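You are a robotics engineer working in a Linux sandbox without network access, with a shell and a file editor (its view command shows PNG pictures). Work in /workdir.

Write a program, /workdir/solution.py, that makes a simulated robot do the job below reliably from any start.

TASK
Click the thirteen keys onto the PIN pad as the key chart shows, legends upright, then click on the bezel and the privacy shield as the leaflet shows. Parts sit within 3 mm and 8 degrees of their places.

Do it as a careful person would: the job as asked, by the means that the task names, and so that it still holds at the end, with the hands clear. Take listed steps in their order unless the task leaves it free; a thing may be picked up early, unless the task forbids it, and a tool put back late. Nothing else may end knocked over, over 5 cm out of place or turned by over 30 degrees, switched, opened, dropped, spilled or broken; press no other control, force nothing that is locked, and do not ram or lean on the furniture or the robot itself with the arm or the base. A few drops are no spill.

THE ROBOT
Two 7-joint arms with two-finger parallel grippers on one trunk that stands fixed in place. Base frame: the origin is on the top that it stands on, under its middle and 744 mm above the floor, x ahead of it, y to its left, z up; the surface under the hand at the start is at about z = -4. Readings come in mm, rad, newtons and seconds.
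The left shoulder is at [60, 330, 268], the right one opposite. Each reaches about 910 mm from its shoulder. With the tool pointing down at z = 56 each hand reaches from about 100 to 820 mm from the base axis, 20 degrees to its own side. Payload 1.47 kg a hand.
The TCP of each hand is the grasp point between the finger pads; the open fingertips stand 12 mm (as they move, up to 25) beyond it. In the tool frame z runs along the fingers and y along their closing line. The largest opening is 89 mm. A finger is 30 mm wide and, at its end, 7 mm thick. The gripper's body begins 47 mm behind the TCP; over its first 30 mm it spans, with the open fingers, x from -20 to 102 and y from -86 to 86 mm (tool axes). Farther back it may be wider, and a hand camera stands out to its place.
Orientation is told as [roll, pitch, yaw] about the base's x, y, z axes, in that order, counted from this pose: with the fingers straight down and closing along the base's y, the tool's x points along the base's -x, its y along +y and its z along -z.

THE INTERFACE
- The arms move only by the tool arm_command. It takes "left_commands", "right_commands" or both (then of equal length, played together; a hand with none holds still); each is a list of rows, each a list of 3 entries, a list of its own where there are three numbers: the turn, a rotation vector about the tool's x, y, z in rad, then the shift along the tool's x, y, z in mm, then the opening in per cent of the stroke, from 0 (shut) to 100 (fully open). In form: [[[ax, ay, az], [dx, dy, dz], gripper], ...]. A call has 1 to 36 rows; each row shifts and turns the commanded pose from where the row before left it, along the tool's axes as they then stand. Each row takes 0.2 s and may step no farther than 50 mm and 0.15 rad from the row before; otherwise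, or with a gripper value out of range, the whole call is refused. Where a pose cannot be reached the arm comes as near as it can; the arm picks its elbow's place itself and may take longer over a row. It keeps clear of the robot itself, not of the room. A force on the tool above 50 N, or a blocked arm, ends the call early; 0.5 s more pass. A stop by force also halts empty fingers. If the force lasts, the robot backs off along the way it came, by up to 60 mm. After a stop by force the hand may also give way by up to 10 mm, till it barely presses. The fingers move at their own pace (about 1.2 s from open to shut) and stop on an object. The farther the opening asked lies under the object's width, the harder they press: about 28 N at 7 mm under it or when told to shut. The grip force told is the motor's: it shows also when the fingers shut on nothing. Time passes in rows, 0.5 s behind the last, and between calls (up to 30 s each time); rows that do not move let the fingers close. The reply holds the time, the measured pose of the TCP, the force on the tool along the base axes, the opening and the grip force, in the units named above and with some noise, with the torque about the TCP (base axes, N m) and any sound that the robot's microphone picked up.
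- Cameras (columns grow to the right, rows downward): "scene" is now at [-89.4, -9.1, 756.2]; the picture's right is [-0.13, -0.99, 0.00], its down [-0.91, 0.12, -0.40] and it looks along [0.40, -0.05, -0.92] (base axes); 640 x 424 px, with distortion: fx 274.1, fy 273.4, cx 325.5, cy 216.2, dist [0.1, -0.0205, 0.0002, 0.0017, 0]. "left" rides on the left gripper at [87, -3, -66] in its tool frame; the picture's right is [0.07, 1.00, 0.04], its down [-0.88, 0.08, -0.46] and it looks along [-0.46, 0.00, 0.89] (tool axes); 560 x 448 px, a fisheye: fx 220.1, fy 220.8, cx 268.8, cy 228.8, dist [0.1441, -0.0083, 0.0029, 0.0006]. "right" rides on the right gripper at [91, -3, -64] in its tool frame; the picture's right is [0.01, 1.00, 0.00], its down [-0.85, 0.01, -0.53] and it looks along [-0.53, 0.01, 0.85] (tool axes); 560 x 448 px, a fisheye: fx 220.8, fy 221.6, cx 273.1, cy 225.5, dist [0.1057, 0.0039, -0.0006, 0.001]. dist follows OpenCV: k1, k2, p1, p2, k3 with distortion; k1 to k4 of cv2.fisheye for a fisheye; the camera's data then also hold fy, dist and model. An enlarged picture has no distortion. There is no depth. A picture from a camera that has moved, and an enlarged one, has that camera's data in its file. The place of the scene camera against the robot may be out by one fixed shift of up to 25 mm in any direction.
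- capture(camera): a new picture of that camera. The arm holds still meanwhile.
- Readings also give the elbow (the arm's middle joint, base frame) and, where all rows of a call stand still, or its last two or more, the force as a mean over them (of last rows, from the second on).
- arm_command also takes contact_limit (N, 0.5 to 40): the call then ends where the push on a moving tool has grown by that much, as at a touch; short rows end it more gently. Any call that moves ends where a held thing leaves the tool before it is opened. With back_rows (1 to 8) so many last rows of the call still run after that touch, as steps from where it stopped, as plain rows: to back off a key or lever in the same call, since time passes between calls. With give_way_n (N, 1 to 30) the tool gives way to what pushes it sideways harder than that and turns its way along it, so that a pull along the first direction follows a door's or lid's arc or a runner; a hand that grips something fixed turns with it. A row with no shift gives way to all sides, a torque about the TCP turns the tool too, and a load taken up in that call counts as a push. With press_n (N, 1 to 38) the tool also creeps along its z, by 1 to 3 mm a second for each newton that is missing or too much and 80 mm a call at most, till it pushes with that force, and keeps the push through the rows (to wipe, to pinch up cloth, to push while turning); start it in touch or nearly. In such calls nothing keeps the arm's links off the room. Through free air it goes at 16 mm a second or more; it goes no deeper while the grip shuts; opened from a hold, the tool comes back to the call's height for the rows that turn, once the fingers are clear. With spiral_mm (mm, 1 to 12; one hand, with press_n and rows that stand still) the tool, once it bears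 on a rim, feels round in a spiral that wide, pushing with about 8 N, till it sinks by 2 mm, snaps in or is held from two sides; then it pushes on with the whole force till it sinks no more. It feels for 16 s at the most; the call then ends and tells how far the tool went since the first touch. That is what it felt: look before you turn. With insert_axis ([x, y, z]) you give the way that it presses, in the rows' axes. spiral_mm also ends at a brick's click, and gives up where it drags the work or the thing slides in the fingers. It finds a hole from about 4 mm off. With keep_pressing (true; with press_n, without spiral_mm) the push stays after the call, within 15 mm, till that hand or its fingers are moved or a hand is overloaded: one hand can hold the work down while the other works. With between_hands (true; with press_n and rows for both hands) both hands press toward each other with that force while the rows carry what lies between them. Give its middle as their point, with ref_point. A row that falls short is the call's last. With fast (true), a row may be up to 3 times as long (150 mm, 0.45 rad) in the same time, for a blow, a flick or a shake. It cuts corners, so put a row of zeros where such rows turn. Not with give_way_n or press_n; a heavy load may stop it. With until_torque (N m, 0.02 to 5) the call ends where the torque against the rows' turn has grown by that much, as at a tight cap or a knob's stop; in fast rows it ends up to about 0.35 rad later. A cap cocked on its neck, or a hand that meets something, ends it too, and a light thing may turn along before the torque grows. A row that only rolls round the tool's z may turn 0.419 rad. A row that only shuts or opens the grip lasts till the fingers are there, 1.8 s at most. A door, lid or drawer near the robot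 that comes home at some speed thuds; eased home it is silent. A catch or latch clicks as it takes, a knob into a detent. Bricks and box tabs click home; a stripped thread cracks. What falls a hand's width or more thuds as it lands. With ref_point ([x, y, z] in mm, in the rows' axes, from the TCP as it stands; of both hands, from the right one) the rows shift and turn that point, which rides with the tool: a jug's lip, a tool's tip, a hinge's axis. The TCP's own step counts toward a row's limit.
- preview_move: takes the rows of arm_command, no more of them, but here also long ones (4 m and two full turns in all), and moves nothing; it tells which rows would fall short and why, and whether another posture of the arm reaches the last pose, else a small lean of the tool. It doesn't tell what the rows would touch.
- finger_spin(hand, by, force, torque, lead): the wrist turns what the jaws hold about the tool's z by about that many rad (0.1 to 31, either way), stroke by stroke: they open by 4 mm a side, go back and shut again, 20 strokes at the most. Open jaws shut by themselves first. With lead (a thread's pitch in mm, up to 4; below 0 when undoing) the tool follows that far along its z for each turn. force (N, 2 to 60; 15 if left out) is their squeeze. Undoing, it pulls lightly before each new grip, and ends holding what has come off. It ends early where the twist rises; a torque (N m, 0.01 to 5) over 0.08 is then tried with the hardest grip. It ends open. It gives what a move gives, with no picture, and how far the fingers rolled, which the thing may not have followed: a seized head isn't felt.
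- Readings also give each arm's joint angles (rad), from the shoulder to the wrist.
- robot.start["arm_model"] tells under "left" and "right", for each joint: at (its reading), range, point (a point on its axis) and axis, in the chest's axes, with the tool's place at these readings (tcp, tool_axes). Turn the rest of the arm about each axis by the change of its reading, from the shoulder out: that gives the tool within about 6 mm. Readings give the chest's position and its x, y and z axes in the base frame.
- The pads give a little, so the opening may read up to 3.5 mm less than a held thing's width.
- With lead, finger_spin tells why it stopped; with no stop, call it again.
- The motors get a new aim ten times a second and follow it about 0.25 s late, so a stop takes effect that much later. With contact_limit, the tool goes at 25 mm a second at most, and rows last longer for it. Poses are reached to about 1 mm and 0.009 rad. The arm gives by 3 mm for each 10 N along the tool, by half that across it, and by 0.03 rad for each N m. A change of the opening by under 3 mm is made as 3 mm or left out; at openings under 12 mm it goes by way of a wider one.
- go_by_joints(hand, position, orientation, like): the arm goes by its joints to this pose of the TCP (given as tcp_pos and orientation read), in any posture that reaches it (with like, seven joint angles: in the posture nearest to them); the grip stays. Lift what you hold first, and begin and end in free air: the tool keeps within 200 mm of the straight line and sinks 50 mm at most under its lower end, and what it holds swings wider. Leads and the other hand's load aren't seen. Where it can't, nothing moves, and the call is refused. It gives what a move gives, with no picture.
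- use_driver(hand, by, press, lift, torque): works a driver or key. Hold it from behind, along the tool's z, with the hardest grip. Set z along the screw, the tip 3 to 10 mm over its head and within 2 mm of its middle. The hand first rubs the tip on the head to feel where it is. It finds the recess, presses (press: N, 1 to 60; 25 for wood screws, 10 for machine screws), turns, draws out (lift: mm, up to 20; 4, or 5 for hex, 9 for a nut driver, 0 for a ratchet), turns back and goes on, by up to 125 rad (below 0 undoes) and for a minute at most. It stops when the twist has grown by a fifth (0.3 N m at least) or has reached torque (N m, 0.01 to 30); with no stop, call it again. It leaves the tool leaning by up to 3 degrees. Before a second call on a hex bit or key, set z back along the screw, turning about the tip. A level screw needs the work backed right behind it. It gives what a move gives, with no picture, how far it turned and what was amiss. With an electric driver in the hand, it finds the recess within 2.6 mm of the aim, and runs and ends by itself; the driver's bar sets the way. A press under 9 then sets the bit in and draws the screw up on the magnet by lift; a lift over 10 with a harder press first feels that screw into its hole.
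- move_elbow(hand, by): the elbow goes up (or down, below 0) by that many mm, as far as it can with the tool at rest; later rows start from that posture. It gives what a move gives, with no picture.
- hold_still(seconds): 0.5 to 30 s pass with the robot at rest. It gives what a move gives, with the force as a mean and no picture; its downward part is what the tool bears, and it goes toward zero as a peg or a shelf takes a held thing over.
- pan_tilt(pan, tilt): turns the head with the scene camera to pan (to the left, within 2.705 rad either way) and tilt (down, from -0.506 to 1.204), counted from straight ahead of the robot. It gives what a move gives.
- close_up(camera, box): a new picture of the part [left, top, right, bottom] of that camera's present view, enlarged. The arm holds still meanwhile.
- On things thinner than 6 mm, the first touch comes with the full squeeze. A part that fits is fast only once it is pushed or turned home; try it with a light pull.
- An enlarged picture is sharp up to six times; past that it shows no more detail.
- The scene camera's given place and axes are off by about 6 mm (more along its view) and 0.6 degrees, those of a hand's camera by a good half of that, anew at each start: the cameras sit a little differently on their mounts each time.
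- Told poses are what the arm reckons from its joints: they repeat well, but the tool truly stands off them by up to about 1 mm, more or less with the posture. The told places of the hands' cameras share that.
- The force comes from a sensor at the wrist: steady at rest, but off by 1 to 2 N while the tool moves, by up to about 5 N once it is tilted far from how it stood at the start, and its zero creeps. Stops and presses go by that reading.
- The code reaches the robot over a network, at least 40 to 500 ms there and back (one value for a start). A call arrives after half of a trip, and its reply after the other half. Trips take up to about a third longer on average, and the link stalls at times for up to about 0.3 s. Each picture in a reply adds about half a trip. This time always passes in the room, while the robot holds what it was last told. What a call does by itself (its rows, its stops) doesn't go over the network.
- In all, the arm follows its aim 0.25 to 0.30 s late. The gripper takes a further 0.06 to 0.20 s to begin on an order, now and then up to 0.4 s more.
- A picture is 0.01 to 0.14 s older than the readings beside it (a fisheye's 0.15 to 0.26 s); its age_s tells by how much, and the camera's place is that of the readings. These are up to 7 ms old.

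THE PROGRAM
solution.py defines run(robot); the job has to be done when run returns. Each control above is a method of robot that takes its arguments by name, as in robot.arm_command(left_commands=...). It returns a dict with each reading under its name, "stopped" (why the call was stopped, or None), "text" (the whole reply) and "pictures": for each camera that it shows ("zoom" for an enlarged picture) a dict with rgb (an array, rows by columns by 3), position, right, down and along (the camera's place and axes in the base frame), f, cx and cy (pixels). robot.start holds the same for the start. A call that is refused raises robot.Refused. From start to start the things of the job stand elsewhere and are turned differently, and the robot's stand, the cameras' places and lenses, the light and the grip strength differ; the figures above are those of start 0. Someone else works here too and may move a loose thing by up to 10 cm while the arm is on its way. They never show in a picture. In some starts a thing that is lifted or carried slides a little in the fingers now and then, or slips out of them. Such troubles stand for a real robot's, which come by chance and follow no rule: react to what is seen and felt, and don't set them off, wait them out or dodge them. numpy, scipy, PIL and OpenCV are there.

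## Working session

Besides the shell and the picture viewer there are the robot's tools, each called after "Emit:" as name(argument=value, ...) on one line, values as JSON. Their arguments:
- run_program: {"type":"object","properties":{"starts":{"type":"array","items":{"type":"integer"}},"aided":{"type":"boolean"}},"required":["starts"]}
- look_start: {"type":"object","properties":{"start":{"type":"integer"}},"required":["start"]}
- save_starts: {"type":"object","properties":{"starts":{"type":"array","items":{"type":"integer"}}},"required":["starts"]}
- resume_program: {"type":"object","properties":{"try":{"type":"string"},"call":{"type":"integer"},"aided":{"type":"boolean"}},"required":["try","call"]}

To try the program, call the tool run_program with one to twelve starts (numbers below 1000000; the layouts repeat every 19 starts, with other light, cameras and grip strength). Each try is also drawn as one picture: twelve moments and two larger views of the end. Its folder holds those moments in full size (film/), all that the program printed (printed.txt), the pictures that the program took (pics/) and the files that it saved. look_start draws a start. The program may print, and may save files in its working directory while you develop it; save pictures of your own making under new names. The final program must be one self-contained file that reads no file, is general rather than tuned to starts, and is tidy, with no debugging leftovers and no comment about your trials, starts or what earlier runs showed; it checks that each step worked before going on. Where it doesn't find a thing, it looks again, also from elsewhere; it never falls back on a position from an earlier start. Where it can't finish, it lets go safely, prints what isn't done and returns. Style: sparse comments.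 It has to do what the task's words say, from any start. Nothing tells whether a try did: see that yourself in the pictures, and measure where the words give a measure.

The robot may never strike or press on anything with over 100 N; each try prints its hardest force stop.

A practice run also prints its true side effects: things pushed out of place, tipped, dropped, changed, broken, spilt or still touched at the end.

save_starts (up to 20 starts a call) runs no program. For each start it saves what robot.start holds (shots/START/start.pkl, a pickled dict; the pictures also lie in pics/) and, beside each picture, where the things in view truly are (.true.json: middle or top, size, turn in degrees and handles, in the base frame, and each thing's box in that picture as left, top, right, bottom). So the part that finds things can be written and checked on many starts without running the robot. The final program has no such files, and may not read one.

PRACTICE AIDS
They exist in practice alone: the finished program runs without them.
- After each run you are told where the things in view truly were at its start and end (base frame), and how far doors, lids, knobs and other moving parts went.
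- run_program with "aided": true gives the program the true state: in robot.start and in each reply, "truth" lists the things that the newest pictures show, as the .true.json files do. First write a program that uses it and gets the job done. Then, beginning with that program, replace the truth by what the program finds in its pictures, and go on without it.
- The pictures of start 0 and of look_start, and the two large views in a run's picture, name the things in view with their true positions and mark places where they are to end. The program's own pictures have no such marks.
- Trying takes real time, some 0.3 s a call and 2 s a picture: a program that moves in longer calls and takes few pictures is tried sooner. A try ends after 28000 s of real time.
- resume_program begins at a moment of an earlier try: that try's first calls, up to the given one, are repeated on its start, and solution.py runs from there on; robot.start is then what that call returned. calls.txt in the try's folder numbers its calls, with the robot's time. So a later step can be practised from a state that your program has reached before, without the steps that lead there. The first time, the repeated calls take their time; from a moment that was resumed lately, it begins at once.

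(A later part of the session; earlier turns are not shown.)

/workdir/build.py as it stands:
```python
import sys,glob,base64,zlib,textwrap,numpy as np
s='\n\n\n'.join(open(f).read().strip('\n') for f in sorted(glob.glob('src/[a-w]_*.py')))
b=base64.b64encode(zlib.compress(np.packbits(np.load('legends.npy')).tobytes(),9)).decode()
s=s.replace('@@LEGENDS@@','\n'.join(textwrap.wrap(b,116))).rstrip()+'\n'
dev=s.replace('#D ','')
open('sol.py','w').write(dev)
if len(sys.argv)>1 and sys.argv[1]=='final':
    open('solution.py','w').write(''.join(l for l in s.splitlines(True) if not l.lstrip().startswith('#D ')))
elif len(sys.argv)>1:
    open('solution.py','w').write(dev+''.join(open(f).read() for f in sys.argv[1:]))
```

```bash
cd /workdir && python3 build.py final && sed -n 1,520p solution.py
```

```text
"""Assembles the PIN pad: thirteen keys, then the bezel, then the privacy shield. Lengths in mm, angles in rad."""
import base64
import collections
import contextlib
import itertools
import re
import zlib

import cv2
import numpy as np
from scipy import ndimage
from scipy.optimize import least_squares
from scipy.spatial import ConvexHull
from scipy.spatial.transform import Rotation

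# The key chart in the leaflet's order: name -> (column, row), rows counting toward the display.
CHART = {'1': (-1, 2), '2': (0, 2), '3': (1, 2), '4': (-1, 1), '5': (0, 1), '6': (1, 1),
         '7': (-1, 0), '8': (0, 0), '9': (1, 0), '0': (0, -1),
         'CANCEL': (-1, -2), 'CLEAR': (0, -2), 'ENTER': (1, -2)}
SLOTS = {name: (22. * i, 17. * j) for name, (i, j) in CHART.items()}
LIGHT_LEGENDS = ('CANCEL', 'ENTER')
PAD_HEIGHT = 30.
KEY_HEIGHT = 11.

# One-bit drawings of the legends in the chart's order, 96 x 64 px for 14.4 x 9.6 mm.
LEGEND_BITS = '''
eNrtms9v3EQUx8cdse7B7Fy3ktmBS8/LpWylVfyHcHG0UrlwcMQhQURr91SQ0pYjSBX8F4gbswpqLlUkjlzKRDnkRqfkwCCsHex4x/PdylYcsisqkbnk
I8ueH+99Z957syGkY6PKMdOOI2Dj2AP2gRnyn8BHwL7jPvBtYHLDF40bZ9CC8w7Pc+cLcMZm2zs/fAxyKJrszm9fi2AvOHMSagwuMgM7iybmKqqXyCWv
ORIMuR6MZww3IbJsZg4cCccpsJtnsWkzWAzobQHd59A9TCGFodwSW7ukebO0cVW8bSXIxqh18HWajAS3y5WRssb11HhPLadKR6OxjGseWQPRQfTacm8Q
nVj2B+PPa85Hd0Rt/dFALPsJ+kWfy/7DXqTtuINeJHm2bs17wGkO/jWo/wz0j5qXLnSkjZrnoPMVzYtWzXfQP2oeRMlBiBz1DELkoHkOImamRZU4H19d
dnD7meMIWSC7QMsl2ES7A2jFtsBof/QR+o74Yh3K8DXP7WD+gmvLPRYSO5+eD0yfAX+vketv6bOvHbf0A/0X4+YS5rPh0JGKlsOumSmw38IM9fl9M0fc
8ayFc2Dt2AOmqpl96ZiJZuaZ44g08ww4NWZxDcbNKTbAazkmmZc9r+0wz44sqxPHctux8Gr2hGdqnr9Gnrt3duDbD6FPeJ7CWBzmsInG2s72DrwS0zfh
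Uagj+G8LzJMzYAEsG1lFHWLQepJ4thoLGuNgEdLdfFQqm9aCfvFX4vKisUYrgtBa9LCfJMKxrDnYFo6nmeNd4ngGnAJ/Bu/v1P3cCpKa/dCNRXWSWAd7
Kh4bsckN4KEcDCajzqApTAF05UHO6S2cf2nu/E41dXmCutWcVSDLtkxo3/Ep1CNnoJlXK/sU8oqfHOcuD2EadKsosqsrpXcp+wqZIusmOxT20c5ubi+g
PdHOK/ZHv7DFutXQ958E1gWsYDs55j8NxuMls6fBaFDxu48fHyThkr86eBFb/tZx8OvBp/ad4Bfg1wcT22ewczDZUnarHYTW9bc/uB14614k3idE1+A3
zsAuNWxLvI6AU9LM4GsPOW8uRGmXaarLS+224BS1MS6lC8MSzTX41nqkIVT6aLn6wTTcfpEs+W4QvyCWe44f9NJHy9Xw571P7Gk66PWmZFTz9peWaaFu
y56Oj2pLxzCLEXC4gTMfa6Wr1r/a3VgwBTWvbK5zufA7MLwvnRAZsI+5PcyttR6EPGFlLbmrd5hsmz/mLS217QrTDvWv31z/Kg6xKZVN+Q/tst41pcOL
+L5NVljumMj4/tyyiMfzrJlPgaekiZPRvUYeJ1s1R7JWvWDZ+ncAxfMH7/kXV7v/1Cncf65oSV62F6Ju3KyfVS01MlPuxwy8G/eBqfnb5SHm3BnCHDoe
0rZMTV0WVHy4+8X7MSZdwGC5adzXbTm/h2V0qtYsjDC8Mz/uVdVSMBmcPOpXsw4m4ykNqhua4N7oI/pNld337422vB+9i1n37o6GnqLVdc6DZEiUX/E0
3iJxv1rVNN4ly7yIHsopiQeW51lc5UJ0Pp+LuFqaN59nltd5/stLz8wuscDX4EfFG89tZC79K8aFVtYb5n89NwZn+4odwD5vxLLGc77Tmc8V+Q/aVX/z
ert///q/Np5NmE+VKSN2JLeYz/QFp2rGHvHcHBaskhk7CoeyjJeS7LKjCVnyWf9sTC7ekeT0gk+r50927XPPPEnH1ftqxxxHk74s72j0+fyYD4eqfJ6e
PzzmxVinhb6jw4e/M1+bc1PekpOfe0SkJ3/c+OmmrS/X4yohRvtZGVAjXTLLyvN0b5IQRZhIJoVWg6TQ8XuiCODF35JDkfQtD6RlI8fSvmPUOC77qXiU
lDll9X6qyrEsJ4nt3+hkj5Ak3CtYjpMi8s/2U220DMvbEa4L/kuEZf9FsqRTJYL3eze+vGlXb0br0CxMXuqw4GHJZQ5tdF5xkfMpkg+pUEQNS14MafYG
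90t+VbAmpSaNOvuOZkbvzcp+Ki71b9Tpy4JVqX9FTl6W336hLnhRcql5RWTF+5aLPifl/57IWfFtftE/spYTWuzSpH/jy0vaP+dpsoU=
'''

UP = np.array([0., 0., 1.])
LEVEL = np.array([1., 1., 0.])
TOOL_DOWN = np.diag([-1., 1., -1.])


class Setback(Exception):
    """A step did not work; it may work when tried afresh."""


class DeadEnd(Setback):
    """Trying again is of no use until something else has changed."""


# ---------------------------------------------------------------- geometry

def turn(vector):
    return cv2.Rodrigues(np.array(vector, float))[0]


def turn_vector(matrix):
    return Rotation.from_matrix(matrix).as_rotvec()


def wrap(angle):
    return (angle + np.pi) % (2 * np.pi) - np.pi


def unit(vectors):
    return vectors / (np.linalg.norm(vectors, axis=-1, keepdims=True) + 1e-12)


def circle(radius, count=12):
    angles = np.arange(count) * 2 * np.pi / count
    return radius * np.stack([np.cos(angles), np.sin(angles), 0 * angles], 1)


def box(x0, x1, y0, y1, z0, z1):
    return list(itertools.product((x0, x1), (y0, y1), (z0, z1)))


class Pose:
    def __init__(self, p=(0, 0, 0), R=np.eye(3)):
        self.p, self.R = np.array(p, float), R

    @staticmethod
    def flat(p, yaw):
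        return Pose(p, turn(UP * yaw))

    def __matmul__(self, other):
        return Pose(self(other.p), self.R @ other.R)

    def __call__(self, points):
        return np.asarray(points, float) @ self.R.T + self.p

    def inverse(self):
        return Pose(-self.R.T @ self.p, self.R.T)

    def shifted(self, by):
        return Pose(self.p + by, self.R)

    def at_height(self, z):
        return Pose([*self.p[:2], z], self.R)

    def toward(self, other, share):
        return Pose(self.p + share * (other.p - self.p), self.R @ turn(share * turn_vector(self.R.T @ other.R)))

    def distance(self, other):
        return np.linalg.norm(self.p[:2] - other.p[:2])

    def angle(self, other):
        return np.linalg.norm(turn_vector(self.R.T @ other.R))

    @property
    def tilt(self):
        return np.arccos(min(self.R[2, 2], 1))

    @property
    def yaw(self):
        return np.arctan2(-self.R[0, 1], self.R[1, 1])


class Solid:
    """A convex body, given by its corners."""

    def __init__(self, corners):
        self.corners = np.array(corners, float)
        planes = np.unique(ConvexHull(self.corners).equations.round(6), axis=0)
        self.normals, self.offsets = planes[:, :3], planes[:, 3]

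    def distance(self, points):
        beyond = points @ self.normals.T + self.offsets
        return beyond.max(1)

    def hides(self, points, eye):
        slope = unit(eye - points) @ self.normals.T + 1e-12
        reach = -(points @ self.normals.T + self.offsets + .1) / slope
        return np.where(slope < 0, reach, 0).max(1).clip(0) < np.where(slope > 0, reach, 1e9).min(1)


class Shape:
    """A part in its own frame: the edges that a camera sees and the solids that it is made of."""

    def __init__(self, edges, solids, step):
        points, tangents = [], []
        for a, b in np.array(edges, float):
            count = max(2, int(np.linalg.norm(b - a) / step))
            points += [a + (b - a) * (k + .5) / count for k in range(count)]
            tangents += [unit(b - a)] * count
        self.points, self.tangents = np.array(points), np.array(tangents)
        self.solids = [Solid(corners) for corners in solids]
        self.corners = np.vstack(solids)
        self.middle = (self.corners.min(0) + self.corners.max(0)) / 2
        self.radius = np.hypot(*self.points[:, :2].T).max()

    def seen_from(self, eye):
        shown = ~np.any([solid.hides(self.points, eye) for solid in self.solids], 0)
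        return self.points[shown], self.tangents[shown]

    def distance(self, points):
        return np.min([solid.distance(points) for solid in self.solids], 0)


def outline(x, y, z, half_x, half_y, corner):
    return ([((x - half_x + corner, y + s * half_y, z), (x + half_x - corner, y + s * half_y, z)) for s in (-1, 1)]
            + [((x + s * half_x, y - half_y + corner, z), (x + s * half_x, y + half_y - corner, z)) for s in (-1, 1)])


def pad_shape():
    edges, solids = outline(0, 0, 0, 33, 43, 2), []
    for x, y in SLOTS.values():
        edges += outline(x, y, .5, 6, 4.5, .5)
        solids.append(box(x - 3.5, x + 3.5, y - 2.2, y + 2.2, 0, 6))
    return Shape(edges, solids, 2.5)


def key_solids():
    body = (box(-8.5, 8.5, -4.5, 4.5, 1.4, KEY_HEIGHT - 1) + box(-7, 7, -6, 6, 1.4, KEY_HEIGHT - 1)
            + box(-7.7, 7.7, -5.2, 5.2, 1.4, KEY_HEIGHT))
    return [body, box(-10, 10, -7, 7, 0, .7)]


def key_shape():
    return Shape(outline(0, 0, KEY_HEIGHT, 7.8, 5.3, 1.5) + outline(0, 0, .7, 10, 7, 1.5), key_solids(), .8)


def fallen_key_shape(lying=Pose()):
    """A key with the edges that show from any side."""
    edges = outline(0, 0, KEY_HEIGHT - .3, 8.1, 5.6, 1.5) + outline(0, 0, .3, 10, 7, 1.5) + outline(0, 0, 0, 4.2, 2.9, .5)
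    edges += [((x, y, 2.5), (x, y, KEY_HEIGHT - 1)) for x in (-8.1, 8.1) for y in (-5.6, 5.6)]
    return Shape(lying(edges), [lying(solid) for solid in key_solids()], .8)


def bezel_shape():
    edges = outline(0, 2, 6, 42, 50, 5) + outline(0, 2, 0, 42, 50, 5)
    for x, y in SLOTS.values():
        edges += outline(x, y, 6, 8.9, 6.4, 2)
    rim = [(0, 6), (0, 16), (1.4, 16), (3, 13), (3, 6)]
    solids = [box(-42, 42, -48, 52, 0, 6), [(x, 45 + d, z) for d, z in rim for x in (-37, 37)]]
    edges += [((-33, 45 + d, z), (33, 45 + d, z)) for d, z in rim]
    for s in (-1, 1):
        edges += [((s * (35 + d), -32, z), (s * (35 + d), 43, z)) for d, z in rim]
        solids.append([(s * (35 + d), y, z) for d, z in rim for y in (-34, 48)])
    return Shape(edges, solids, 3.5)


def shield_shape():
    side = [(-44, 0), (-44, 16), (-14, 36), (34.5, 36), (44.5, 16), (44.5, 0)]
    edges = [((-37, y, z), (37, y, z)) for y in (41.6, 44.5) for z in (0, 14.8)]
    solids = [box(-39, 39, 41.6, 44.5, 0, 14.8)]
    for s in (-1, 1):
        faces = (s * 38.25, s * 41.3)
        edges += [((x, *side[k - 1]), (x, *side[k])) for x in faces for k in range(6)]
        solids += [[(x, *corner) for x in faces for corner in side], box(s * 34, s * 38.25, -44, -41, 0, 12)]
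    return Shape(edges, solids, 2.5)


PAD, KEY, BEZEL, SHIELD = pad_shape(), key_shape(), bezel_shape(), shield_shape()


# ---------------------------------------------------------------- pictures

class View:
    """A hand camera's picture; mount is the camera's shift and turn against its told place."""

    def __init__(self, picture, mount):
        axes = np.stack([picture['right'], picture['down'], picture['along']], 1)
        self.picture, self.rgb = picture, picture['rgb']
        self.eye = picture['position'] + axes @ mount[:3]
        self.axes = axes @ turn(mount[3:])

    def project(self, points):
        lens = self.picture
        x, y, z = np.moveaxis((points - self.eye) @ self.axes, -1, 0)
        if lens.get('model') == 'fisheye':
            radius = np.hypot(x, y) + 1e-9
            angle = np.arctan2(radius, z)
            scale = angle * np.polyval([*lens['dist'][::-1], 1], np.minimum(angle, 1.3) ** 2) / radius
        else:
            scale = 1 / np.maximum(z, 1e-3)
        return np.stack([lens['f'] * x * scale + lens['cx'], lens.get('fy', lens['f']) * y * scale + lens['cy']], -1)

    def shows(self, pixels, border=0):
        size = np.array(self.rgb.shape[1::-1])
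        return ((pixels >= border) & (pixels <= size - 1 - border)).all(-1)

    def sample(self, pixels, image=None):
        pixels = np.clip(pixels, -9, 9999).astype(np.float32)
        return cv2.remap(self.rgb if image is None else image, pixels, None, cv2.INTER_LINEAR,
                         borderMode=cv2.BORDER_REPLICATE)

    def pixel_size(self, point):
        return np.linalg.norm(point - self.eye) / self.picture['f']

    def flat(self, grid):
        """The picture as it falls on a grid of points, and which of them it covers."""
        pixels = self.project(grid)
        coarser = np.linalg.norm(grid[0, 1] - grid[0, 0]) / self.pixel_size(np.r_[self.eye[:2], grid[0, 0, 2]])
        image = self.rgb.astype(np.float32)
        return self.sample(pixels, blur(image, .4 * coarser) if coarser > 1.5 else image), self.shows(pixels)


def blur(image, sigma):
    return cv2.GaussianBlur(np.asarray(image, np.float32), (0, 0), sigma)


def plane_grid(pose, half_x, half_y, step):
    x, y = np.meshgrid(*[np.arange(-round(half / step), round(half / step) + 1) * step for half in (half_x, half_y)])
    return pose(np.stack([x, y, 0 * x], -1))


def peaks(response, threshold, spacing):
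    rows, columns = np.nonzero((response > threshold) & (response == ndimage.maximum_filter(response, spacing)))
    return sorted(zip(rows, columns), key=lambda cell: -response[cell])


class EdgeMap:
    """The directions of a picture's edges on the level plane through centre; one of strength faint counts half."""

    def __init__(self, view, shape, centre, reach, faint=12):
        self.eye, self.shape, self.centre = view.eye, shape, centre
        self.step = step = min(1.5, shape.radius / 25)
        self.margin = margin = int(shape.radius * 1.7 / step) + 2
        grid = plane_grid(Pose(centre), reach + margin * step, reach + margin * step, step)
        self.places = grid[margin:-margin, margin:-margin]
        image, shown = view.flat(grid)
        image = blur(np.sqrt(image + 10), .6)
        slope = cv2.Sobel(image, -1, 1, 0) + 1j * cv2.Sobel(image, -1, 0, 1)
        doubled = -(slope ** 2).sum(-1) * shown
        doubled = blur(np.dstack([doubled.real, doubled.imag]), .6)
        self.field = doubled / (np.linalg.norm(doubled, axis=-1, keepdims=True) + faint)

    def shadows(self, points):
        """Where the points are seen on the plane, in steps from the centre."""
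        rays = points - self.eye
        return (self.eye + rays * (self.centre[2] - self.eye[2]) / rays[:, 2:] - self.centre)[:, :2] / self.step

    def cells(self, points, half):
        return tuple(np.clip(np.round(self.shadows(points)).astype(int) + half, 0, 2 * half).T[::-1])

    def agreement(self, pose):
        """How well the shape's edges agree when it is shifted from this pose at the centre to each of the places."""
        points, tangents = self.shape.seen_from(pose.inverse()(self.eye))
        angle = 2 * np.arctan2(*(self.shadows(pose(points + tangents)) - self.shadows(pose(points))).T[::-1])
        template = np.zeros((2 * self.margin + 1, 2 * self.margin + 1, 2), np.float32)
        np.add.at(template, self.cells(pose(points), self.margin), np.stack([np.cos(angle), np.sin(angle)], 1) / len(points))
        return cv2.matchTemplate(self.field, template, cv2.TM_CCORR)


def distinct(results, count, angle):
    """The best of the scored poses that differ in their turn."""
    best = []
    for score, pose in sorted(results, key=lambda result: -result[0]):
        if len(best) < count and all(pose.angle(other) > angle for _, other in best):
            best.append((score, pose))
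    return best


def search_shape(view, shape, centre, reach, yaws):
    """The level poses near centre in which the shape's edges agree best with those of the picture."""
    edges, results = EdgeMap(view, shape, centre, reach), []
    for yaw in yaws:
        _, score, _, (u, v) = cv2.minMaxLoc(edges.agreement(Pose.flat(centre, yaw)))
        results.append((score, Pose.flat(edges.places[v, u], yaw)))
    return distinct(results, 3, .25)


def attitudes(tilt, yaw, step):
    """Evenly spread turns up to this tilt and yaw."""
    leans = [lean for angle in np.arange(0, tilt + step / 2, step)
             for lean in circle(angle, max(1, round(2 * np.pi * np.sin(angle) / step)))]
    return [turn(lean) @ turn(UP * angle) for lean in leans for angle in np.arange(0, yaw - step / 2, step)]


def locate_anyhow(views, shape, places, turns):
    """Agreement and pose of a shape that is seen from several sides, with its middle at one of the places."""
    centre = (places.min(0) + places.max(0)) / 2
    reach = np.ptp(places, axis=0) / 2
    maps = [EdgeMap(view, shape, centre, reach[:2].max() + .7 * reach[2], faint=2) for view in views]
    cells = [np.ravel_multi_index(edges.cells(places, len(edges.places) // 2), edges.places.shape[:2]) for edges in maps]

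    def best_place(R):
        pose = Pose(-R @ shape.middle, R)
        agreements = [edges.agreement(pose.shifted(centre)) for edges in maps]
        scores = np.mean([(.2 * each + .8 * cv2.dilate(each, None)).take(cell) for each, cell in zip(agreements, cells)], 0)
        return scores.max(), pose.shifted(places[scores.argmax()])

    results = map(best_place, turns)
    for count, spread in ((16, .1), (6, .05), (3, .025)):
        results = [best_place(turn(change) @ pose.R) for _, pose in distinct(results, count, spread)
                   for change in itertools.product((0, spread, -spread), repeat=3)]
    return distinct(results, 1, 0)[0]


def find_edges(view, image, points, tangents, reach):
    """For each point the strongest edge across its tangent within reach pixels: pixel, normal and validity."""
    pixels = view.project(points)
    along = unit(view.project(points + .1 * tangents) - pixels)
    across = along[:, ::-1] * [-1, 1]
    steps = np.arange(-round(2 * reach) - 2, round(2 * reach) + 3) / 2
    line = pixels[:, None] + steps[:, None] * across[:, None]
    profile = np.mean([view.sample(line + k * along[:, None], image) for k in (-3, -1.5, 0, 1.5, 3)], 0)
    strength = np.linalg.norm(profile[:, 4:] - profile[:, :-4], axis=2)
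    index = strength[:, 1:-1].argmax(1) + 1
    before, peak, after = (strength[np.arange(len(index)), index + k] for k in (-1, 0, 1))
    offset = steps[index + 2] + np.clip(.25 * (before - after) / np.minimum(before - 2 * peak + after, -1e-6), -.5, .5)
    valid = (peak > 5) & (peak >= before) & (peak >= after) & view.shows(pixels, reach + 3)
    return pixels + offset[:, None] * across, across, valid


def fit_shape(view, shape, guess, reach, height_doubt, tilt_doubt=1e-4):
    """Refines a pose that is right within reach. Gives the share of the edges that were found, and the pose."""
    def pose_of(x):
        return Pose(guess.p + x[:3], turn(x[3:]) @ guess.R)

    image = blur(view.rgb, .7)
    size = view.pixel_size(guess.p)
    doubt = np.array([10, 10, height_doubt, tilt_doubt, tilt_doubt, .3])
    x = np.zeros(6)
    for span in np.geomspace(max(reach / size, 2.5), 2.5, 5):
        pose = pose_of(x)
        points, tangents = shape.seen_from(pose.inverse()(view.eye))
        found, normals, valid = find_edges(view, image, pose(points), tangents @ pose.R.T, span)

        def misfit(x):
            return ((view.project(pose_of(x)(points)) - found) * normals).sum(1)[valid]

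        def residuals(x):
            error = misfit(x)
            return np.r_[error / (1 + (4 * error / span) ** 2) ** .38, x / doubt]

        x = least_squares(residuals, x, x_scale='jac', max_nfev=12).x
    return (abs(misfit(x)) < max(1., .25 / size)).sum() / len(points), pose_of(x)


def locate_shape(view, shape, centre, reach, yaws=np.radians(range(0, 360, 4)), height_doubt=5., tilt_doubt=1e-4):
    fits = [fit_shape(view, shape, guess, min(3, shape.radius / 10), height_doubt, tilt_doubt)
            for _, guess in search_shape(view, shape, centre, reach, yaws)]
    return max(fits, key=lambda fit: fit[0])


def without_shading(image):
    return image - blur(image, 5)


def legend_drawings():
    bits = np.unpackbits(np.frombuffer(zlib.decompress(base64.b64decode(LEGEND_BITS)), np.uint8))
    drawings = {}
    for name, ink in zip(CHART, bits.reshape(len(CHART), 64, 96)):
        ink = cv2.resize(blur(ink[::-1], 1.7)[1:-1, 3:-3], (45, 31), interpolation=cv2.INTER_AREA)
        drawings[name] = without_shading(ink if name in LIGHT_LEGENDS else -ink)
    return drawings


LEGENDS = legend_drawings()


def match_legends(view, key, reach, turns, names):
    """For each name the best likeness and pose of that key, within reach and the turns of the given pose."""
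    top = key @ Pose(UP * KEY_HEIGHT)
    grey = np.log(blur(cv2.cvtColor(view.rgb, cv2.COLOR_RGB2GRAY), max(.3, .2 / view.pixel_size(top.p))) + 20)
    grid = plane_grid(Pose(), reach + 6.6, reach + 4.5, .3)
    best = {name: (-1., key, None) for name in names}
    for angle in turns:
        face = top @ Pose.flat((0, 0, 0), angle)
        patch = view.sample(view.project(face(grid)), grey)
        for name in names:
            _, score, _, (u, v) = cv2.minMaxLoc(cv2.matchTemplate(patch, LEGENDS[name], cv2.TM_CCOEFF_NORMED))
            cutting = patch[v:v + 31, u:u + 45]
            if score > best[name][0] and cutting.std() > .02:
                best[name] = score, face @ Pose(grid[v + 15, u + 22] - UP * KEY_HEIGHT), cutting
    return {name: (-1. if cutting is None else np.corrcoef(without_shading(cutting).flat, LEGENDS[name].flat)[0, 1], pose)
            for name, (_, pose, cutting) in best.items()}


def read_key(view, key, reach, turns=np.radians(range(0, 360, 8)), names=CHART):
    """Likeness, name and pose of the key that stands near the given pose."""
    rough = match_legends(view, key, reach, turns, names)
    readings = []
    for name in sorted(rough, key=lambda name: -rough[name][0])[:3]:
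        score, pose = match_legends(view, rough[name][1], .9, np.radians(range(-6, 7)), [name])[name]
        readings.append((score, name, pose))
    return max(readings, key=lambda reading: reading[0])


def changed_places(before, after, grid, radius):
    """The grid's points round which two views from the same place differ, the most changed first."""
    (a, in_a), (b, in_b) = before.flat(grid), after.flat(grid)
    ratio = np.log((blur(b, 1) + 30) / (blur(a, 1) + 30))
    ratio -= np.median(ratio[in_a & in_b], 0)
    changed = (abs(ratio).max(-1) / .15 - .5).clip(0, 1) * (in_a & in_b)
    sigma = .4 * radius / np.linalg.norm(grid[0, 1] - grid[0, 0])
    return [grid[cell] for cell in peaks(blur(changed, sigma), .25, int(5 * sigma))]


# ---------------------------------------------------------------- the room

def tint(rgb):
    level = np.log(rgb + 12.)
    return level - level.mean(-1, keepdims=True)


def mat_tint(views):
    """The tint of the bench's mat, which fills most of the space before the robot."""
    grid = plane_grid(Pose((260, 0, 0)), 150, 350, 8)
    tints = np.vstack([tint(image[shown]) for image, shown in (view.flat(grid) for view in views)])
    strength = np.linalg.norm(tints, axis=1)
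    return np.median(tints[strength > np.median(strength)], 0)


def is_mat(image, colour):
    tints = tint(image)
    return (tints @ colour > .5 * colour @ colour) & (unit(tints) @ unit(colour) > .85)


def oddness(view, colour, grid):
    """How unlike the mat around it each grid point looks, 0 to 1; 2 where the view tells nothing."""
    image, shown = view.flat(grid)
    mat = (is_mat(image, colour) & shown)[..., None] * np.ones(3)
    sigma = 18 / np.linalg.norm(grid[0, 1] - grid[0, 0])
    ground = (blur(image * mat, sigma) + 1e-4) / (blur(mat, sigma) + 1e-6)
    difference = (image - ground) / np.linalg.norm(ground, axis=-1, keepdims=True)
    difference -= .3 * (difference * unit(ground)).sum(-1, keepdims=True) * unit(ground)
    steep = unit(view.eye - grid)[..., 2] > .55
    return np.where(shown & steep, np.clip(np.linalg.norm(difference, axis=-1) / .3 - .3, 0, 1), 2)


def leaning_board(width):
    return Solid([(x, s * width / 2, z) for s in (-1, 1) for x, z in ((0, 0), (132, 268), (145, 268), (193, 0))])


# The fixture's plate, the housing, the display and the clamps.
PAD_BULK = [Solid(box(*extent)) for extent in ((-67, 67, -71, 109, -30, -22), (-42, 42, -54, 92, -30, 0),
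                                               (-42, 42, 53, 92, 0, 10), (-59, 59, -39, -17, -30, -6),
                                               (-59, 59, 53, 76, -30, -6))]
FIXTURE_MIDDLE = (0, 19, 0)


class Room:
    """The fixed surroundings, read from where the pictures show the bench's mat."""
    STEP = 2.5

    def __init__(self, sights, table):
        self.table = table
        self.grid = plane_grid(Pose((380, 0, table)), 450, 850, self.STEP)
        self.votes = sum(is_mat(image, colour) & shown
                         for view, colour in sights for image, shown in [view.flat(self.grid)])
        self.solids, self.walls = [], []
        self.clutter_distance = self.open = None

    def cells(self, points):
        columns, rows = np.round((points[:, :2] - self.grid[0, 0, :2]) / self.STEP).astype(int).T
        return rows.clip(0, self.grid.shape[0] - 1), columns.clip(0, self.grid.shape[1] - 1)

    def depth(self, mask):
```

```bash
cd /workdir && sed -n 520,985p solution.py
```

```text
    def depth(self, mask):
        return self.STEP * cv2.distanceTransform(mask.astype(np.uint8), cv2.DIST_L2, 5)

    def covered(self, solid, pose, margin):
        points = pose.inverse()(self.grid.reshape(-1, 3) + UP)
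        return solid.distance(points).reshape(self.votes.shape) < margin

    def pad_sites(self):
        """Places where something as wide as the pad's fixture hides the mat, the most central first."""
        depth = blur(self.depth(cv2.medianBlur((self.votes < 2).astype(np.uint8), 15)), 4)
        sites = [self.grid[cell] for cell in peaks(depth, 35, 31)]
        return sorted(sites, key=lambda site: np.linalg.norm(site - self.grid.mean((0, 1))))

    def find_board(self, width, taken):
        mat = np.where(taken, 0, np.minimum(self.votes, 2) - 1).astype(np.float32)
        fits = []
        for yaw in np.radians(np.arange(-44, 45)):
            x, y, _ = np.moveaxis(plane_grid(Pose.flat((0, 0, 0), -yaw), 280, 280, self.STEP), -1, 0)
            inside = width / 2 - abs(y)
            zones = [(1, (x < 0) & (x > -12) & (inside > 0)), (-1, (x >= 0) & (x < 12) & (inside > 0)),
                     (.5, (x > 0) & (x < 30) & (inside <= 0) & (inside > -10)),
                     (-.5, (x > 0) & (x < 30) & (inside > 0) & (inside < 10)), (-2, (x > 0) & (x < 180) & (inside > 0))]
            score = cv2.filter2D(mat, -1, sum(weight * zone / zone.sum() for weight, zone in zones) / 5)
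            _, best, _, (u, v) = cv2.minMaxLoc(score)
            fits.append((best, Pose.flat(self.grid[v, u], yaw)))
        return max(fits, key=lambda fit: fit[0])

    def find_wall(self, side):
        """The line where the mat ends to one side, as outward normal and distance."""
        labels, _ = ndimage.label(self.depth(self.votes > 0) > 6)
        points = self.grid[(labels == np.bincount(labels[labels > 0]).argmax()) & (self.grid[..., 0] > 50)]
        lines = []
        for yaw in np.radians(np.arange(-25, 25.1, .5)):
            normal = side * np.array([-np.sin(yaw), np.cos(yaw), 0])
            reach = points @ normal
            end = np.quantile(reach, .998)
            lines.append(((reach > end - 15).sum(), normal, end + 6))
        return max(lines, key=lambda line: line[0])[1:]

    def furnish(self, pad):
        """Models the pad, the two leaning boards and the side walls; any other large thing counts as tall."""
        self.solids = [(solid, pad) for solid in PAD_BULK]
        known = self.covered(PAD_BULK[0], pad, 15)
        for width in (420, 210):
            score, pose = self.find_board(width, known & (self.votes < 2))
            if score > .7:
                self.solids.append((leaning_board(width + 8), pose @ Pose((-4, 0, 0))))
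                known |= self.covered(*self.solids[-1], 10)
        self.walls = [self.find_wall(side) for side in (1, -1)]
        hidden = self.depth(self.depth((self.votes == 0) & ~known) < 15) < 15
        labels, _ = ndimage.label(hidden & (self.grid[..., 0] > 150))
        self.clutter_distance = self.depth((labels == 0) | (np.bincount(labels.ravel())[labels] < (120 / self.STEP) ** 2))
        x, y = self.grid[..., 0], abs(self.grid[..., 1])
        under_robot = ((x < 142) & (abs(y - 330) < 70)) | (np.hypot(x, y) < 62)
        in_reach = (x > 5) & (x < 600) & (y < 570) & (y < 400 + x)
        self.open = in_reach & ~under_robot & (self.distance(self.grid.reshape(-1, 3) + UP).reshape(x.shape) > 3)

    def distance(self, points):
        clutter = np.hypot(self.clutter_distance[self.cells(points)], (points[:, 2] - self.table - 270).clip(0))
        return np.min([clutter] + [end - points @ normal for normal, end in self.walls]
                      + [solid.distance(pose.inverse()(points)) for solid, pose in self.solids], 0)

    def hides(self, point, eye):
        return self.distance(np.linspace(point, eye, 80)).min() < 2.5

    def spots(self, sights):
        """Places where something may lie on the mat, the likeliest first."""
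        ranked = np.sort([oddness(view, colour, self.grid + 5 * UP) for view, colour in sights], 0)
        least, second = ranked[0], ranked[:2][-1]
        odd = np.where((least > 1) | ~self.open, 0, np.where(second > 1, least, .7 * least + .3 * second))
        return [self.grid[cell] for cell in peaks(blur(odd, 4 / self.STEP) - blur(odd, 12 / self.STEP), .07, 9)]


# ---------------------------------------------------------------- arms

FULL_OPENING = 88.8
NOTHING = np.zeros((0, 4))
SAFE_HEIGHT = 340.


def fingertip(gap):
    """How far the fingertips stand beyond the TCP at this opening."""
    return np.interp(gap, [0, 11, 25, 40, 53, 65, 77, 89], [24.4, 25.2, 25.1, 24.2, 22.5, 20.1, 16.7, 12.3])


def beads(a, b, radius, count):
    """Spheres (x, y, z, radius) along a line."""
    return np.c_[np.linspace(a, b, count), np.full(count, radius)]


def carried(pose, spheres):
    return np.c_[pose(spheres[:, :3]), spheres[:, 3]]


def separation(a, b):
    return (np.linalg.norm(a[:, None, :3] - b[None, :, :3], axis=2) - a[:, 3:] - b[:, 3]).min()


def hand_spheres(gap, leeway=0):
    """The hand's bulk in the tool's frame, the fingers made thinner by leeway."""
    spheres = [beads((0, 0, -87), (0, 0, -240), 43, 6), beads((88, -9, -68), (88, 9, -68), 22, 2),
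               beads((70, 0, -95), (45, 0, -125), 16, 3)]
    tip = fingertip(gap)
    for s in (-1, 1):
        for back, radius, count in ((3.5, 3.5, 7), (10, 3.5, 5), (17, 4, 5), (28, 8, 3), (42, 10, 2)):
            y = s * (gap / 2 + radius)
            spheres.append(beads((radius - 15, y, tip - back), (15 - radius, y, tip - back), radius - leeway, count))
        spheres.append(beads((0, s * (gap / 2 + 14), tip - 62), (0, s * (gap / 2 + 24), -70), 19, 3))
    return np.vstack(spheres)


MAST = np.vstack([beads((0, 0, 10), (0, 0, 50), 48, 2), beads((-90, 0, 95), (50, 0, 95), 24, 7),
                  beads((-13, 0, 110), (-125, 0, 740), 22, 20)])


class Arm:
    """One arm's kinematics and bulk."""

    def __init__(self, start, side):
        model, chest = start['arm_model'][side], np.array(start['chest position'])
        self.side, self.sign = side, 1 if side == 'right' else -1
        self.rest, self.limits = np.array(model['at']), np.array(model['range'])
        self.points, self.axes = np.array(model['point']) + chest, unit(np.array(model['axis']))
        self.tool = Pose(model['tcp'] + chest, np.array(model['tool_axes']).T)
        self.base = self.points[0] * [1, 1, 0]

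    def chain(self, joints):
        frame, points, axes = Pose(), [], []
        for point, axis, angle in zip(self.points, self.axes, joints - self.rest):
            points.append(frame(point))
            axes.append(frame.R @ axis)
            R = turn(axis * angle)
            frame = frame @ Pose(point - R @ point, R)
        return np.array(points), np.array(axes), frame @ self.tool

    def step(self, joints, pose, slack=1.):
        """The joints at a nearby pose by the least motion, as the controller goes; None close to a limit."""
        for _ in range(6):
            points, axes, tool = self.chain(joints)
            error = np.r_[pose.p - tool.p, turn_vector(pose.R @ tool.R.T)]
            if np.linalg.norm(error[:3]) < 1 and np.linalg.norm(error[3:]) < .005:
                room = np.minimum(joints - self.limits[:, 0], self.limits[:, 1] - joints)
                safe = (room > slack * np.array([.4, .3, .4, .1, .8, .3, .5])).all()
                return joints if safe and joints[3] > .4 + .35 * slack and joints[5] > .15 * slack else None
            jacobian = np.vstack([np.cross(axes, tool.p - points).T, axes.T])
            change = jacobian.T @ np.linalg.solve(jacobian @ jacobian.T + 1e-6 * np.eye(6), error)
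            if abs(change).max() > .5:
                break
            joints = joints + change
        return None

    def links(self, joints):
        """Spheres round the column, the upper arm and the forearm; the column's five come first."""
        points, axes, _ = self.chain(joints)
        shoulder, elbow, wrist = points[1], points[3], points[5]
        inward, outward = self.sign * 85 * axes[1], -self.sign * 85 * axes[3]
        upper, fore = shoulder + 135 * axes[2], wrist - 200 * axes[4]
        return np.vstack([beads(self.base + 20 * UP, self.base + 190 * UP, 50, 5),
                          beads(shoulder, upper, 50, 3), beads(shoulder + inward, upper + inward, 52, 3),
                          beads(upper, elbow - outward / 2, 52, 4), beads(elbow + outward, fore + .8 * outward, 52, 3),
                          beads(fore, wrist, 48, 4), beads(wrist - 35 * axes[5], wrist + 35 * axes[5], 45, 2)])

    def bearing(self, point):
        return np.arctan2(*(point - self.base)[1::-1])

    def facing_out(self, point, twist=0.):
        """The tool upright at the point, its camera away from the column: the middle of the wrist's range."""
        return Pose(point, turn(UP * (self.bearing(point) + np.pi + twist)) @ TOOL_DOWN)

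    def twist(self, pose):
        return wrap(pose.yaw - self.bearing(pose.p) - np.pi)

    def posture(self, pose, slack=1.):
        """The joints at this pose with the elbow on top, or None."""
        joints = np.array([self.sign * self.bearing(pose.p), -.2, 0, 2.3, 0, 1, -self.sign * self.twist(pose)])
        for between in self.sweep(self.chain(joints)[2], pose, 45):
            joints = self.step(joints, between, slack)
            if joints is None:
                break
        return joints

    def sweep(self, a, b, stride=35.):
        """Poses from a to b along an arc round the column, the wrist keeping within its range."""
        def polar(pose):
            lean = turn_vector(turn(-UP * pose.yaw) @ pose.R @ TOOL_DOWN)
            return np.r_[np.hypot(*(pose.p - self.base)[:2]), self.bearing(pose.p), pose.p[2], self.twist(pose), lean]

        start, end = polar(a), polar(b)
        change = end - start
        length = np.linalg.norm(change[:3] * [1, max(start[0], end[0]), 1])
        angle = abs(change[1] + change[3]) + np.linalg.norm(change[4:])
        return [Pose(self.base + [r * np.cos(bearing), r * np.sin(bearing), z],
                     turn(UP * (bearing + np.pi + twist)) @ turn(lean) @ TOOL_DOWN)
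                for r, bearing, z, twist, *lean in np.linspace(start, end, int(max(length / stride, angle / .14)) + 2)[1:]]


class Hand(Arm):
    """Moves one arm clear of everything known and takes its camera's pictures."""

    def __init__(self, job, side):
        super().__init__(job.state, side)
        self.job, self.other = job, None
        self.aim, self.opening = self.pose, FULL_OPENING
        self.hold = None
        self.lens = job.state['pictures'][side]
        self.mount = np.zeros(6)
        told = View(self.lens, self.mount)
        self.camera = self.pose.inverse() @ Pose(told.eye, told.axes)
        self.mat = self.table = None
        self.parks = []
        self.pad_by_yaw = {}

    def read(self, name):
        return np.array(self.job.state[f'{self.side}_{name}'], float)

    @property
    def pose(self):
        return Pose(self.read('tcp_pos'), Rotation.from_euler('xyz', self.read('orientation')).as_matrix() @ TOOL_DOWN)

    @property
    def joints(self):
        return self.read('joint angles')

    @property
    def gap(self):
        return float(self.read('finger_gap'))

    @property
    def parked(self):
        return any(self.is_at(pose) for pose, _ in self.parks)

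    def is_at(self, pose):
        return np.linalg.norm(self.pose.p - pose.p) < 8

    def load(self):
        if not self.hold:
            return NOTHING
        corners = self.hold.pose(self.hold.part.shape.corners)
        return np.c_[corners, np.ones(len(corners))]

    def bulk(self, joints):
        return np.vstack([self.links(joints), carried(self.chain(joints)[2], hand_spheres(FULL_OPENING))])

    def clearance(self, joints, spheres, other, ignore=None):
        """The least distance to the room, the loose parts and the robot; spheres ride with the tool."""
        tool = self.chain(joints)[2]
        hand, links = carried(tool, spheres), self.links(joints)
        moving = np.vstack([hand, links[5:]])
        bulky = moving[moving[:, 3] > 15]
        return min((self.job.room.distance(moving[:, :3]) - moving[:, 3]).min(), self.job.distance_to_parts(hand, ignore),
                   (bulky[:, 2] - bulky[:, 3]).min() - self.job.room.table,
                   separation(moving, np.vstack([MAST, other])) - 8, separation(hand, links[:11]) - 21)

    def room_at(self, poses, opening, other=NOTHING, ignore=None, slack=1.):
        postures = [self.posture(pose, slack) for pose in poses]
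        if any(joints is None for joints in postures):
            return -np.inf
        spheres = hand_spheres(opening, ignore.leeway if ignore else 0)
        return min(self.clearance(joints, spheres, other, ignore) for joints in postures)

    def detours(self, here, target):
        yield [target]
        lowest = max(here.p[2], target.p[2])
        for z in [lowest] + [z for z in (190, 270, 370) if z > lowest + 30]:
            a, b = here.at_height(z), target.at_height(z)
            yield [a, b, target]
            for x, y in ((300, 0), (300, -self.sign * 150), (220, 0)):
                middle = np.array([x, y, z])
                yield [a, self.facing_out(middle, self.twist(a)), self.facing_out(middle, self.twist(b)), b, target]

    def routes(self, here, posture, target):
        """Ways to the target that keep clear, the roomy ones first."""
        spheres = np.vstack([hand_spheres(self.opening), self.load()])
        other = self.other.bulk(self.other.joints)
        at_start = self.clearance(posture, spheres, other)
        tight = []
        for corners in self.detours(here, target):
            poses = [pose for a, b in zip([here] + corners, corners) for pose in self.sweep(a, b)]
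            joints, rooms = posture, []
            for pose in poses:
                joints = self.step(joints, pose, slack=.6)
                rooms.append(-np.inf if joints is None else self.clearance(joints, spheres, other))
                if rooms[-1] < min(0, at_start) - 3:
                    break
            else:
                if min(rooms) > min(20, at_start, rooms[-1]) - 3:
                    yield poses
                else:
                    tight.append((min(rooms), poses))
        yield from (poses for _, poses in sorted(tight, key=lambda route: -route[0]))

    def fan(self, bearings, reaches, heights, twists=(0,)):
        """Upright poses round the column, the bearings counting toward the other arm."""
        return [self.facing_out(self.base + [reach * np.cos(a), self.sign * reach * np.sin(a), z], twist)
                for a, reach, z, twist in itertools.product(bearings, reaches, heights, twists)]

    def halts(self, target):
        """Roomy poses from which there is a way to the target, the least roundabout first."""
        poses = self.fan(np.arange(-.2, 1.3, .25), (290, 400), (150, 260, 420), (self.twist(self.pose), self.twist(target)))
        poses.sort(key=lambda pose: np.linalg.norm(pose.p - self.pose.p) ** 2 + np.linalg.norm(pose.p - target.p) ** 2)
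        other = self.other.bulk(self.other.joints)
        return (pose for pose in poses
                if self.room_at([pose], FULL_OPENING, other) > 20 and any(self.routes(pose, self.posture(pose), target)))

    def rows(self, poses):
        steps = [a.inverse() @ b for a, b in zip([self.aim] + poses, poses)]
        return [[turn_vector(s.R).tolist(), s.p.tolist(), min(100., 100 * self.opening / FULL_OPENING)] for s in steps]

    def permits(self, poses):
        """Whether the robot itself finds these poses in reach."""
        thinned = poses[::-(len(poses) // 36 + 1)][::-1]
        reply = self.job.call('preview_move', **{f'{self.side}_commands': self.rows(thinned)})
        return 'fall short' not in reply['text']

    def command(self, rows, **options):
        """Tells whether the rows ran to their end."""
        stopped = self.job.call('arm_command', **{f'{self.side}_commands': rows}, **options)['stopped']
        if self.hold and not self.hold.grip.fits(self.gap):
            part, self.hold, self.aim = self.hold.part, None, self.pose
            part.lose(self.pose.p)
            raise Setback(f'the {part} slipped out of the fingers')
        return not stopped

    def play(self, poses, **options):
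        """Goes through the poses; tells whether it got to the end."""
        rows, travel = self.rows(poses), np.linalg.norm(poses[-1].p - self.aim.p)
        done = all(self.command(rows[first:first + 36], **options) for first in range(0, len(rows), 36))
        # Rows count from the commanded pose, round which the measured one scatters.
        self.aim = poses[-1].toward(self.pose, min(1, .3 + travel / 150)) if done else self.pose
        return done

    def try_go(self, target, then=()):
        """Travels to the target if there is a way there, and on through the poses in then."""
        for creep in (.35, .03):
            if self.unwind(creep) or creep > .1:
                for poses in itertools.islice(self.routes(self.pose, self.joints, target), 3):
                    if self.permits(poses + list(then)):
                        if not (self.play(poses) and self.is_at(target)):
                            raise Setback(f'the {self.side} arm was stopped on its way')
                        return True
        return False

    def go(self, target):
        """Travels to the target, if need be with halts on the way at which the elbow is set right."""
        halts = self.halts(target)
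        for _ in range(4):
            if self.try_go(target):
                return
            if not any(map(self.try_go, halts)):
                break
        raise Setback(f'the {self.side} arm finds no way to {target.p.round()}')

    def shift(self, target, stride=20., **options):
        return self.play(self.sweep(self.aim, target, stride), **options)

    def feel(self, target, stride=4., force=5):
        """Moves until it touches something; tells whether it got to the target instead."""
        return self.shift(target, stride, contact_limit=force)

    def back_off(self, target):
        if not any(self.shift(target, 10) for _ in range(3)):
            raise Setback(f'the {self.side} hand is caught')

    def bear_down(self, force, touch, zero):
        """Pushes from the pose of first touch, steering against the outward drift of the loaded arm."""
        felt = self.read('force') - zero
        outward = unit(touch.p * LEVEL - self.base)
        step = .7 * (.1 * felt + touch.p - self.pose.p) * LEVEL - .15 * (force - felt[2]) * outward
        self.command(self.rows([self.aim.shifted(step * share) for share in (.5, 1, 1, 1, 1)]), press_n=force)
        self.aim = self.pose

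    def grip(self, opening):
        self.opening = opening
        self.command(self.rows([self.aim]))
        return self.gap

    def release(self):
        hold, self.hold = self.hold, None
        hold.part.lose(self.pose(hold.pose.p))
        self.grip(hold.grip.opening)

    def take_posture(self, pose):
        angles = Rotation.from_matrix(pose.R @ TOOL_DOWN).as_euler('xyz')
        self.job.call('go_by_joints', hand=self.side, position=pose.p.tolist(), orientation=angles.tolist(),
                      like=self.posture(pose, 0).tolist())
        self.aim = self.pose

    def straighten(self):
        """Rises over all that stands on the bench and takes the posture with the elbow on top."""
        if self.pose.p[2] < SAFE_HEIGHT - 5:
            self.shift(self.pose.at_height(SAFE_HEIGHT))
        self.take_posture(self.facing_out(self.pose.p))

    def unwind(self, creep):
        """Brings the elbow back on top if it has crept that far aside and the hand is in free air."""
        joints = self.posture(self.pose, .6)
        if joints is None or abs(joints - self.joints).max() < creep:
            return False
        spheres, other = np.vstack([hand_spheres(self.gap), self.load()]), self.other.bulk(self.other.joints)
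        if all(self.clearance(between, spheres, other) > 15 for between in np.linspace(self.joints, joints, 7)[1:]):
            with contextlib.suppress(Setback):
                self.take_posture(self.pose)
                return True
        return False

    def choose_parks(self):
        """Poses to wait in, with the arm's bulk there: one to its own side, one turned toward the middle."""
        self.parks = []
        for bearings, height in ((np.arange(-.2, 1, .1), 500), ([1., .8], 600)):
            pose = max(self.fan(bearings, (340, 420), [height]), key=lambda pose: min(self.room_at([pose], FULL_OPENING), 25))
            if self.room_at([pose], FULL_OPENING) > 5 or not self.parks:
                self.parks.append((pose, self.bulk(self.posture(pose))))

    def park(self):
        if not self.is_at(self.parks[0][0]):
            self.go(self.parks[0][0])

    def take_over(self, other_park=0):
        """Gets the other arm out of this one's way."""
        pose = self.other.parks[other_park][0]
        if not (self.other.is_at(pose) or self.other.try_go(pose)):
            self.park()
            self.other.go(pose)

    def pad_for(self, yaw):
        """The pad as this hand's camera places it when the tool is turned like that."""
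        return self.pad_by_yaw[min(self.pad_by_yaw, key=lambda known: abs(wrap(known - yaw)))]

    def capture(self):
        return self.job.call('capture', camera=self.side)['pictures'][self.side]

    def zoom(self, centre, radius):
        camera = self.pose @ self.camera
        view = View({**self.lens, 'position': camera.p, **dict(zip(('right', 'down', 'along'), camera.R.T))}, self.mount)
        pixels = view.project(centre + circle(radius))
        size = np.array(view.rgb.shape[1::-1])
        half = int(np.clip(np.ptp(pixels, axis=0).max() / 2, 45, size.min() / 2 - 2))
        middle = np.clip((pixels.min(0) + pixels.max(0)) / 2, half, size - half).astype(int)
        reply = self.job.call('close_up', camera=self.side, box=np.r_[middle - half, middle + half].tolist())
        return View(reply['pictures']['zoom'], self.mount)


# ---------------------------------------------------------------- parts

class Grip:
    """The tool's pose in a part's frame. The fingers close to width +- play, with their ends running through
    the point bite, slide away from their middle. They still hold if they stop short of that by spare."""

    def __init__(self, bite, yaw, width, pitch=0., slide=0., play=2.5, spare=1.8, cost=0.):
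        R = turn(UP * yaw) @ turn((0, pitch, 0)) @ TOOL_DOWN
        self.pose = Pose(bite - R @ (slide, 0, fingertip(width)), R)
        self.width, self.play, self.spare = width, play, spare
        self.opening = float(np.clip(1.05 * width + play + 5, 16, FULL_OPENING))
        self.cost = cost + 20 * abs(pitch) + abs(slide) / 2
        self.kind = round(width / 3), round(bite[2]), pitch, slide

    def fits(self, gap):
        return abs(gap - self.width) < self.play


def grips_at(bite, yaw, width, slides=(0,), pitches=(), corner=9, **more):
    """Grips from both sides that reach down to the bite: slid along the fingers' width, or leaning near their corner."""
    variants = [(0, slide) for slide in slides] + [(s * pitch, s * (corner - 15)) for pitch in pitches for s in (1, -1)]
    return [Grip(bite + corner * np.sin(abs(pitch)) * UP, yaw + half_turn, width, pitch, slide, **more)
            for pitch, slide in variants for half_turn in (0, np.pi)]
```

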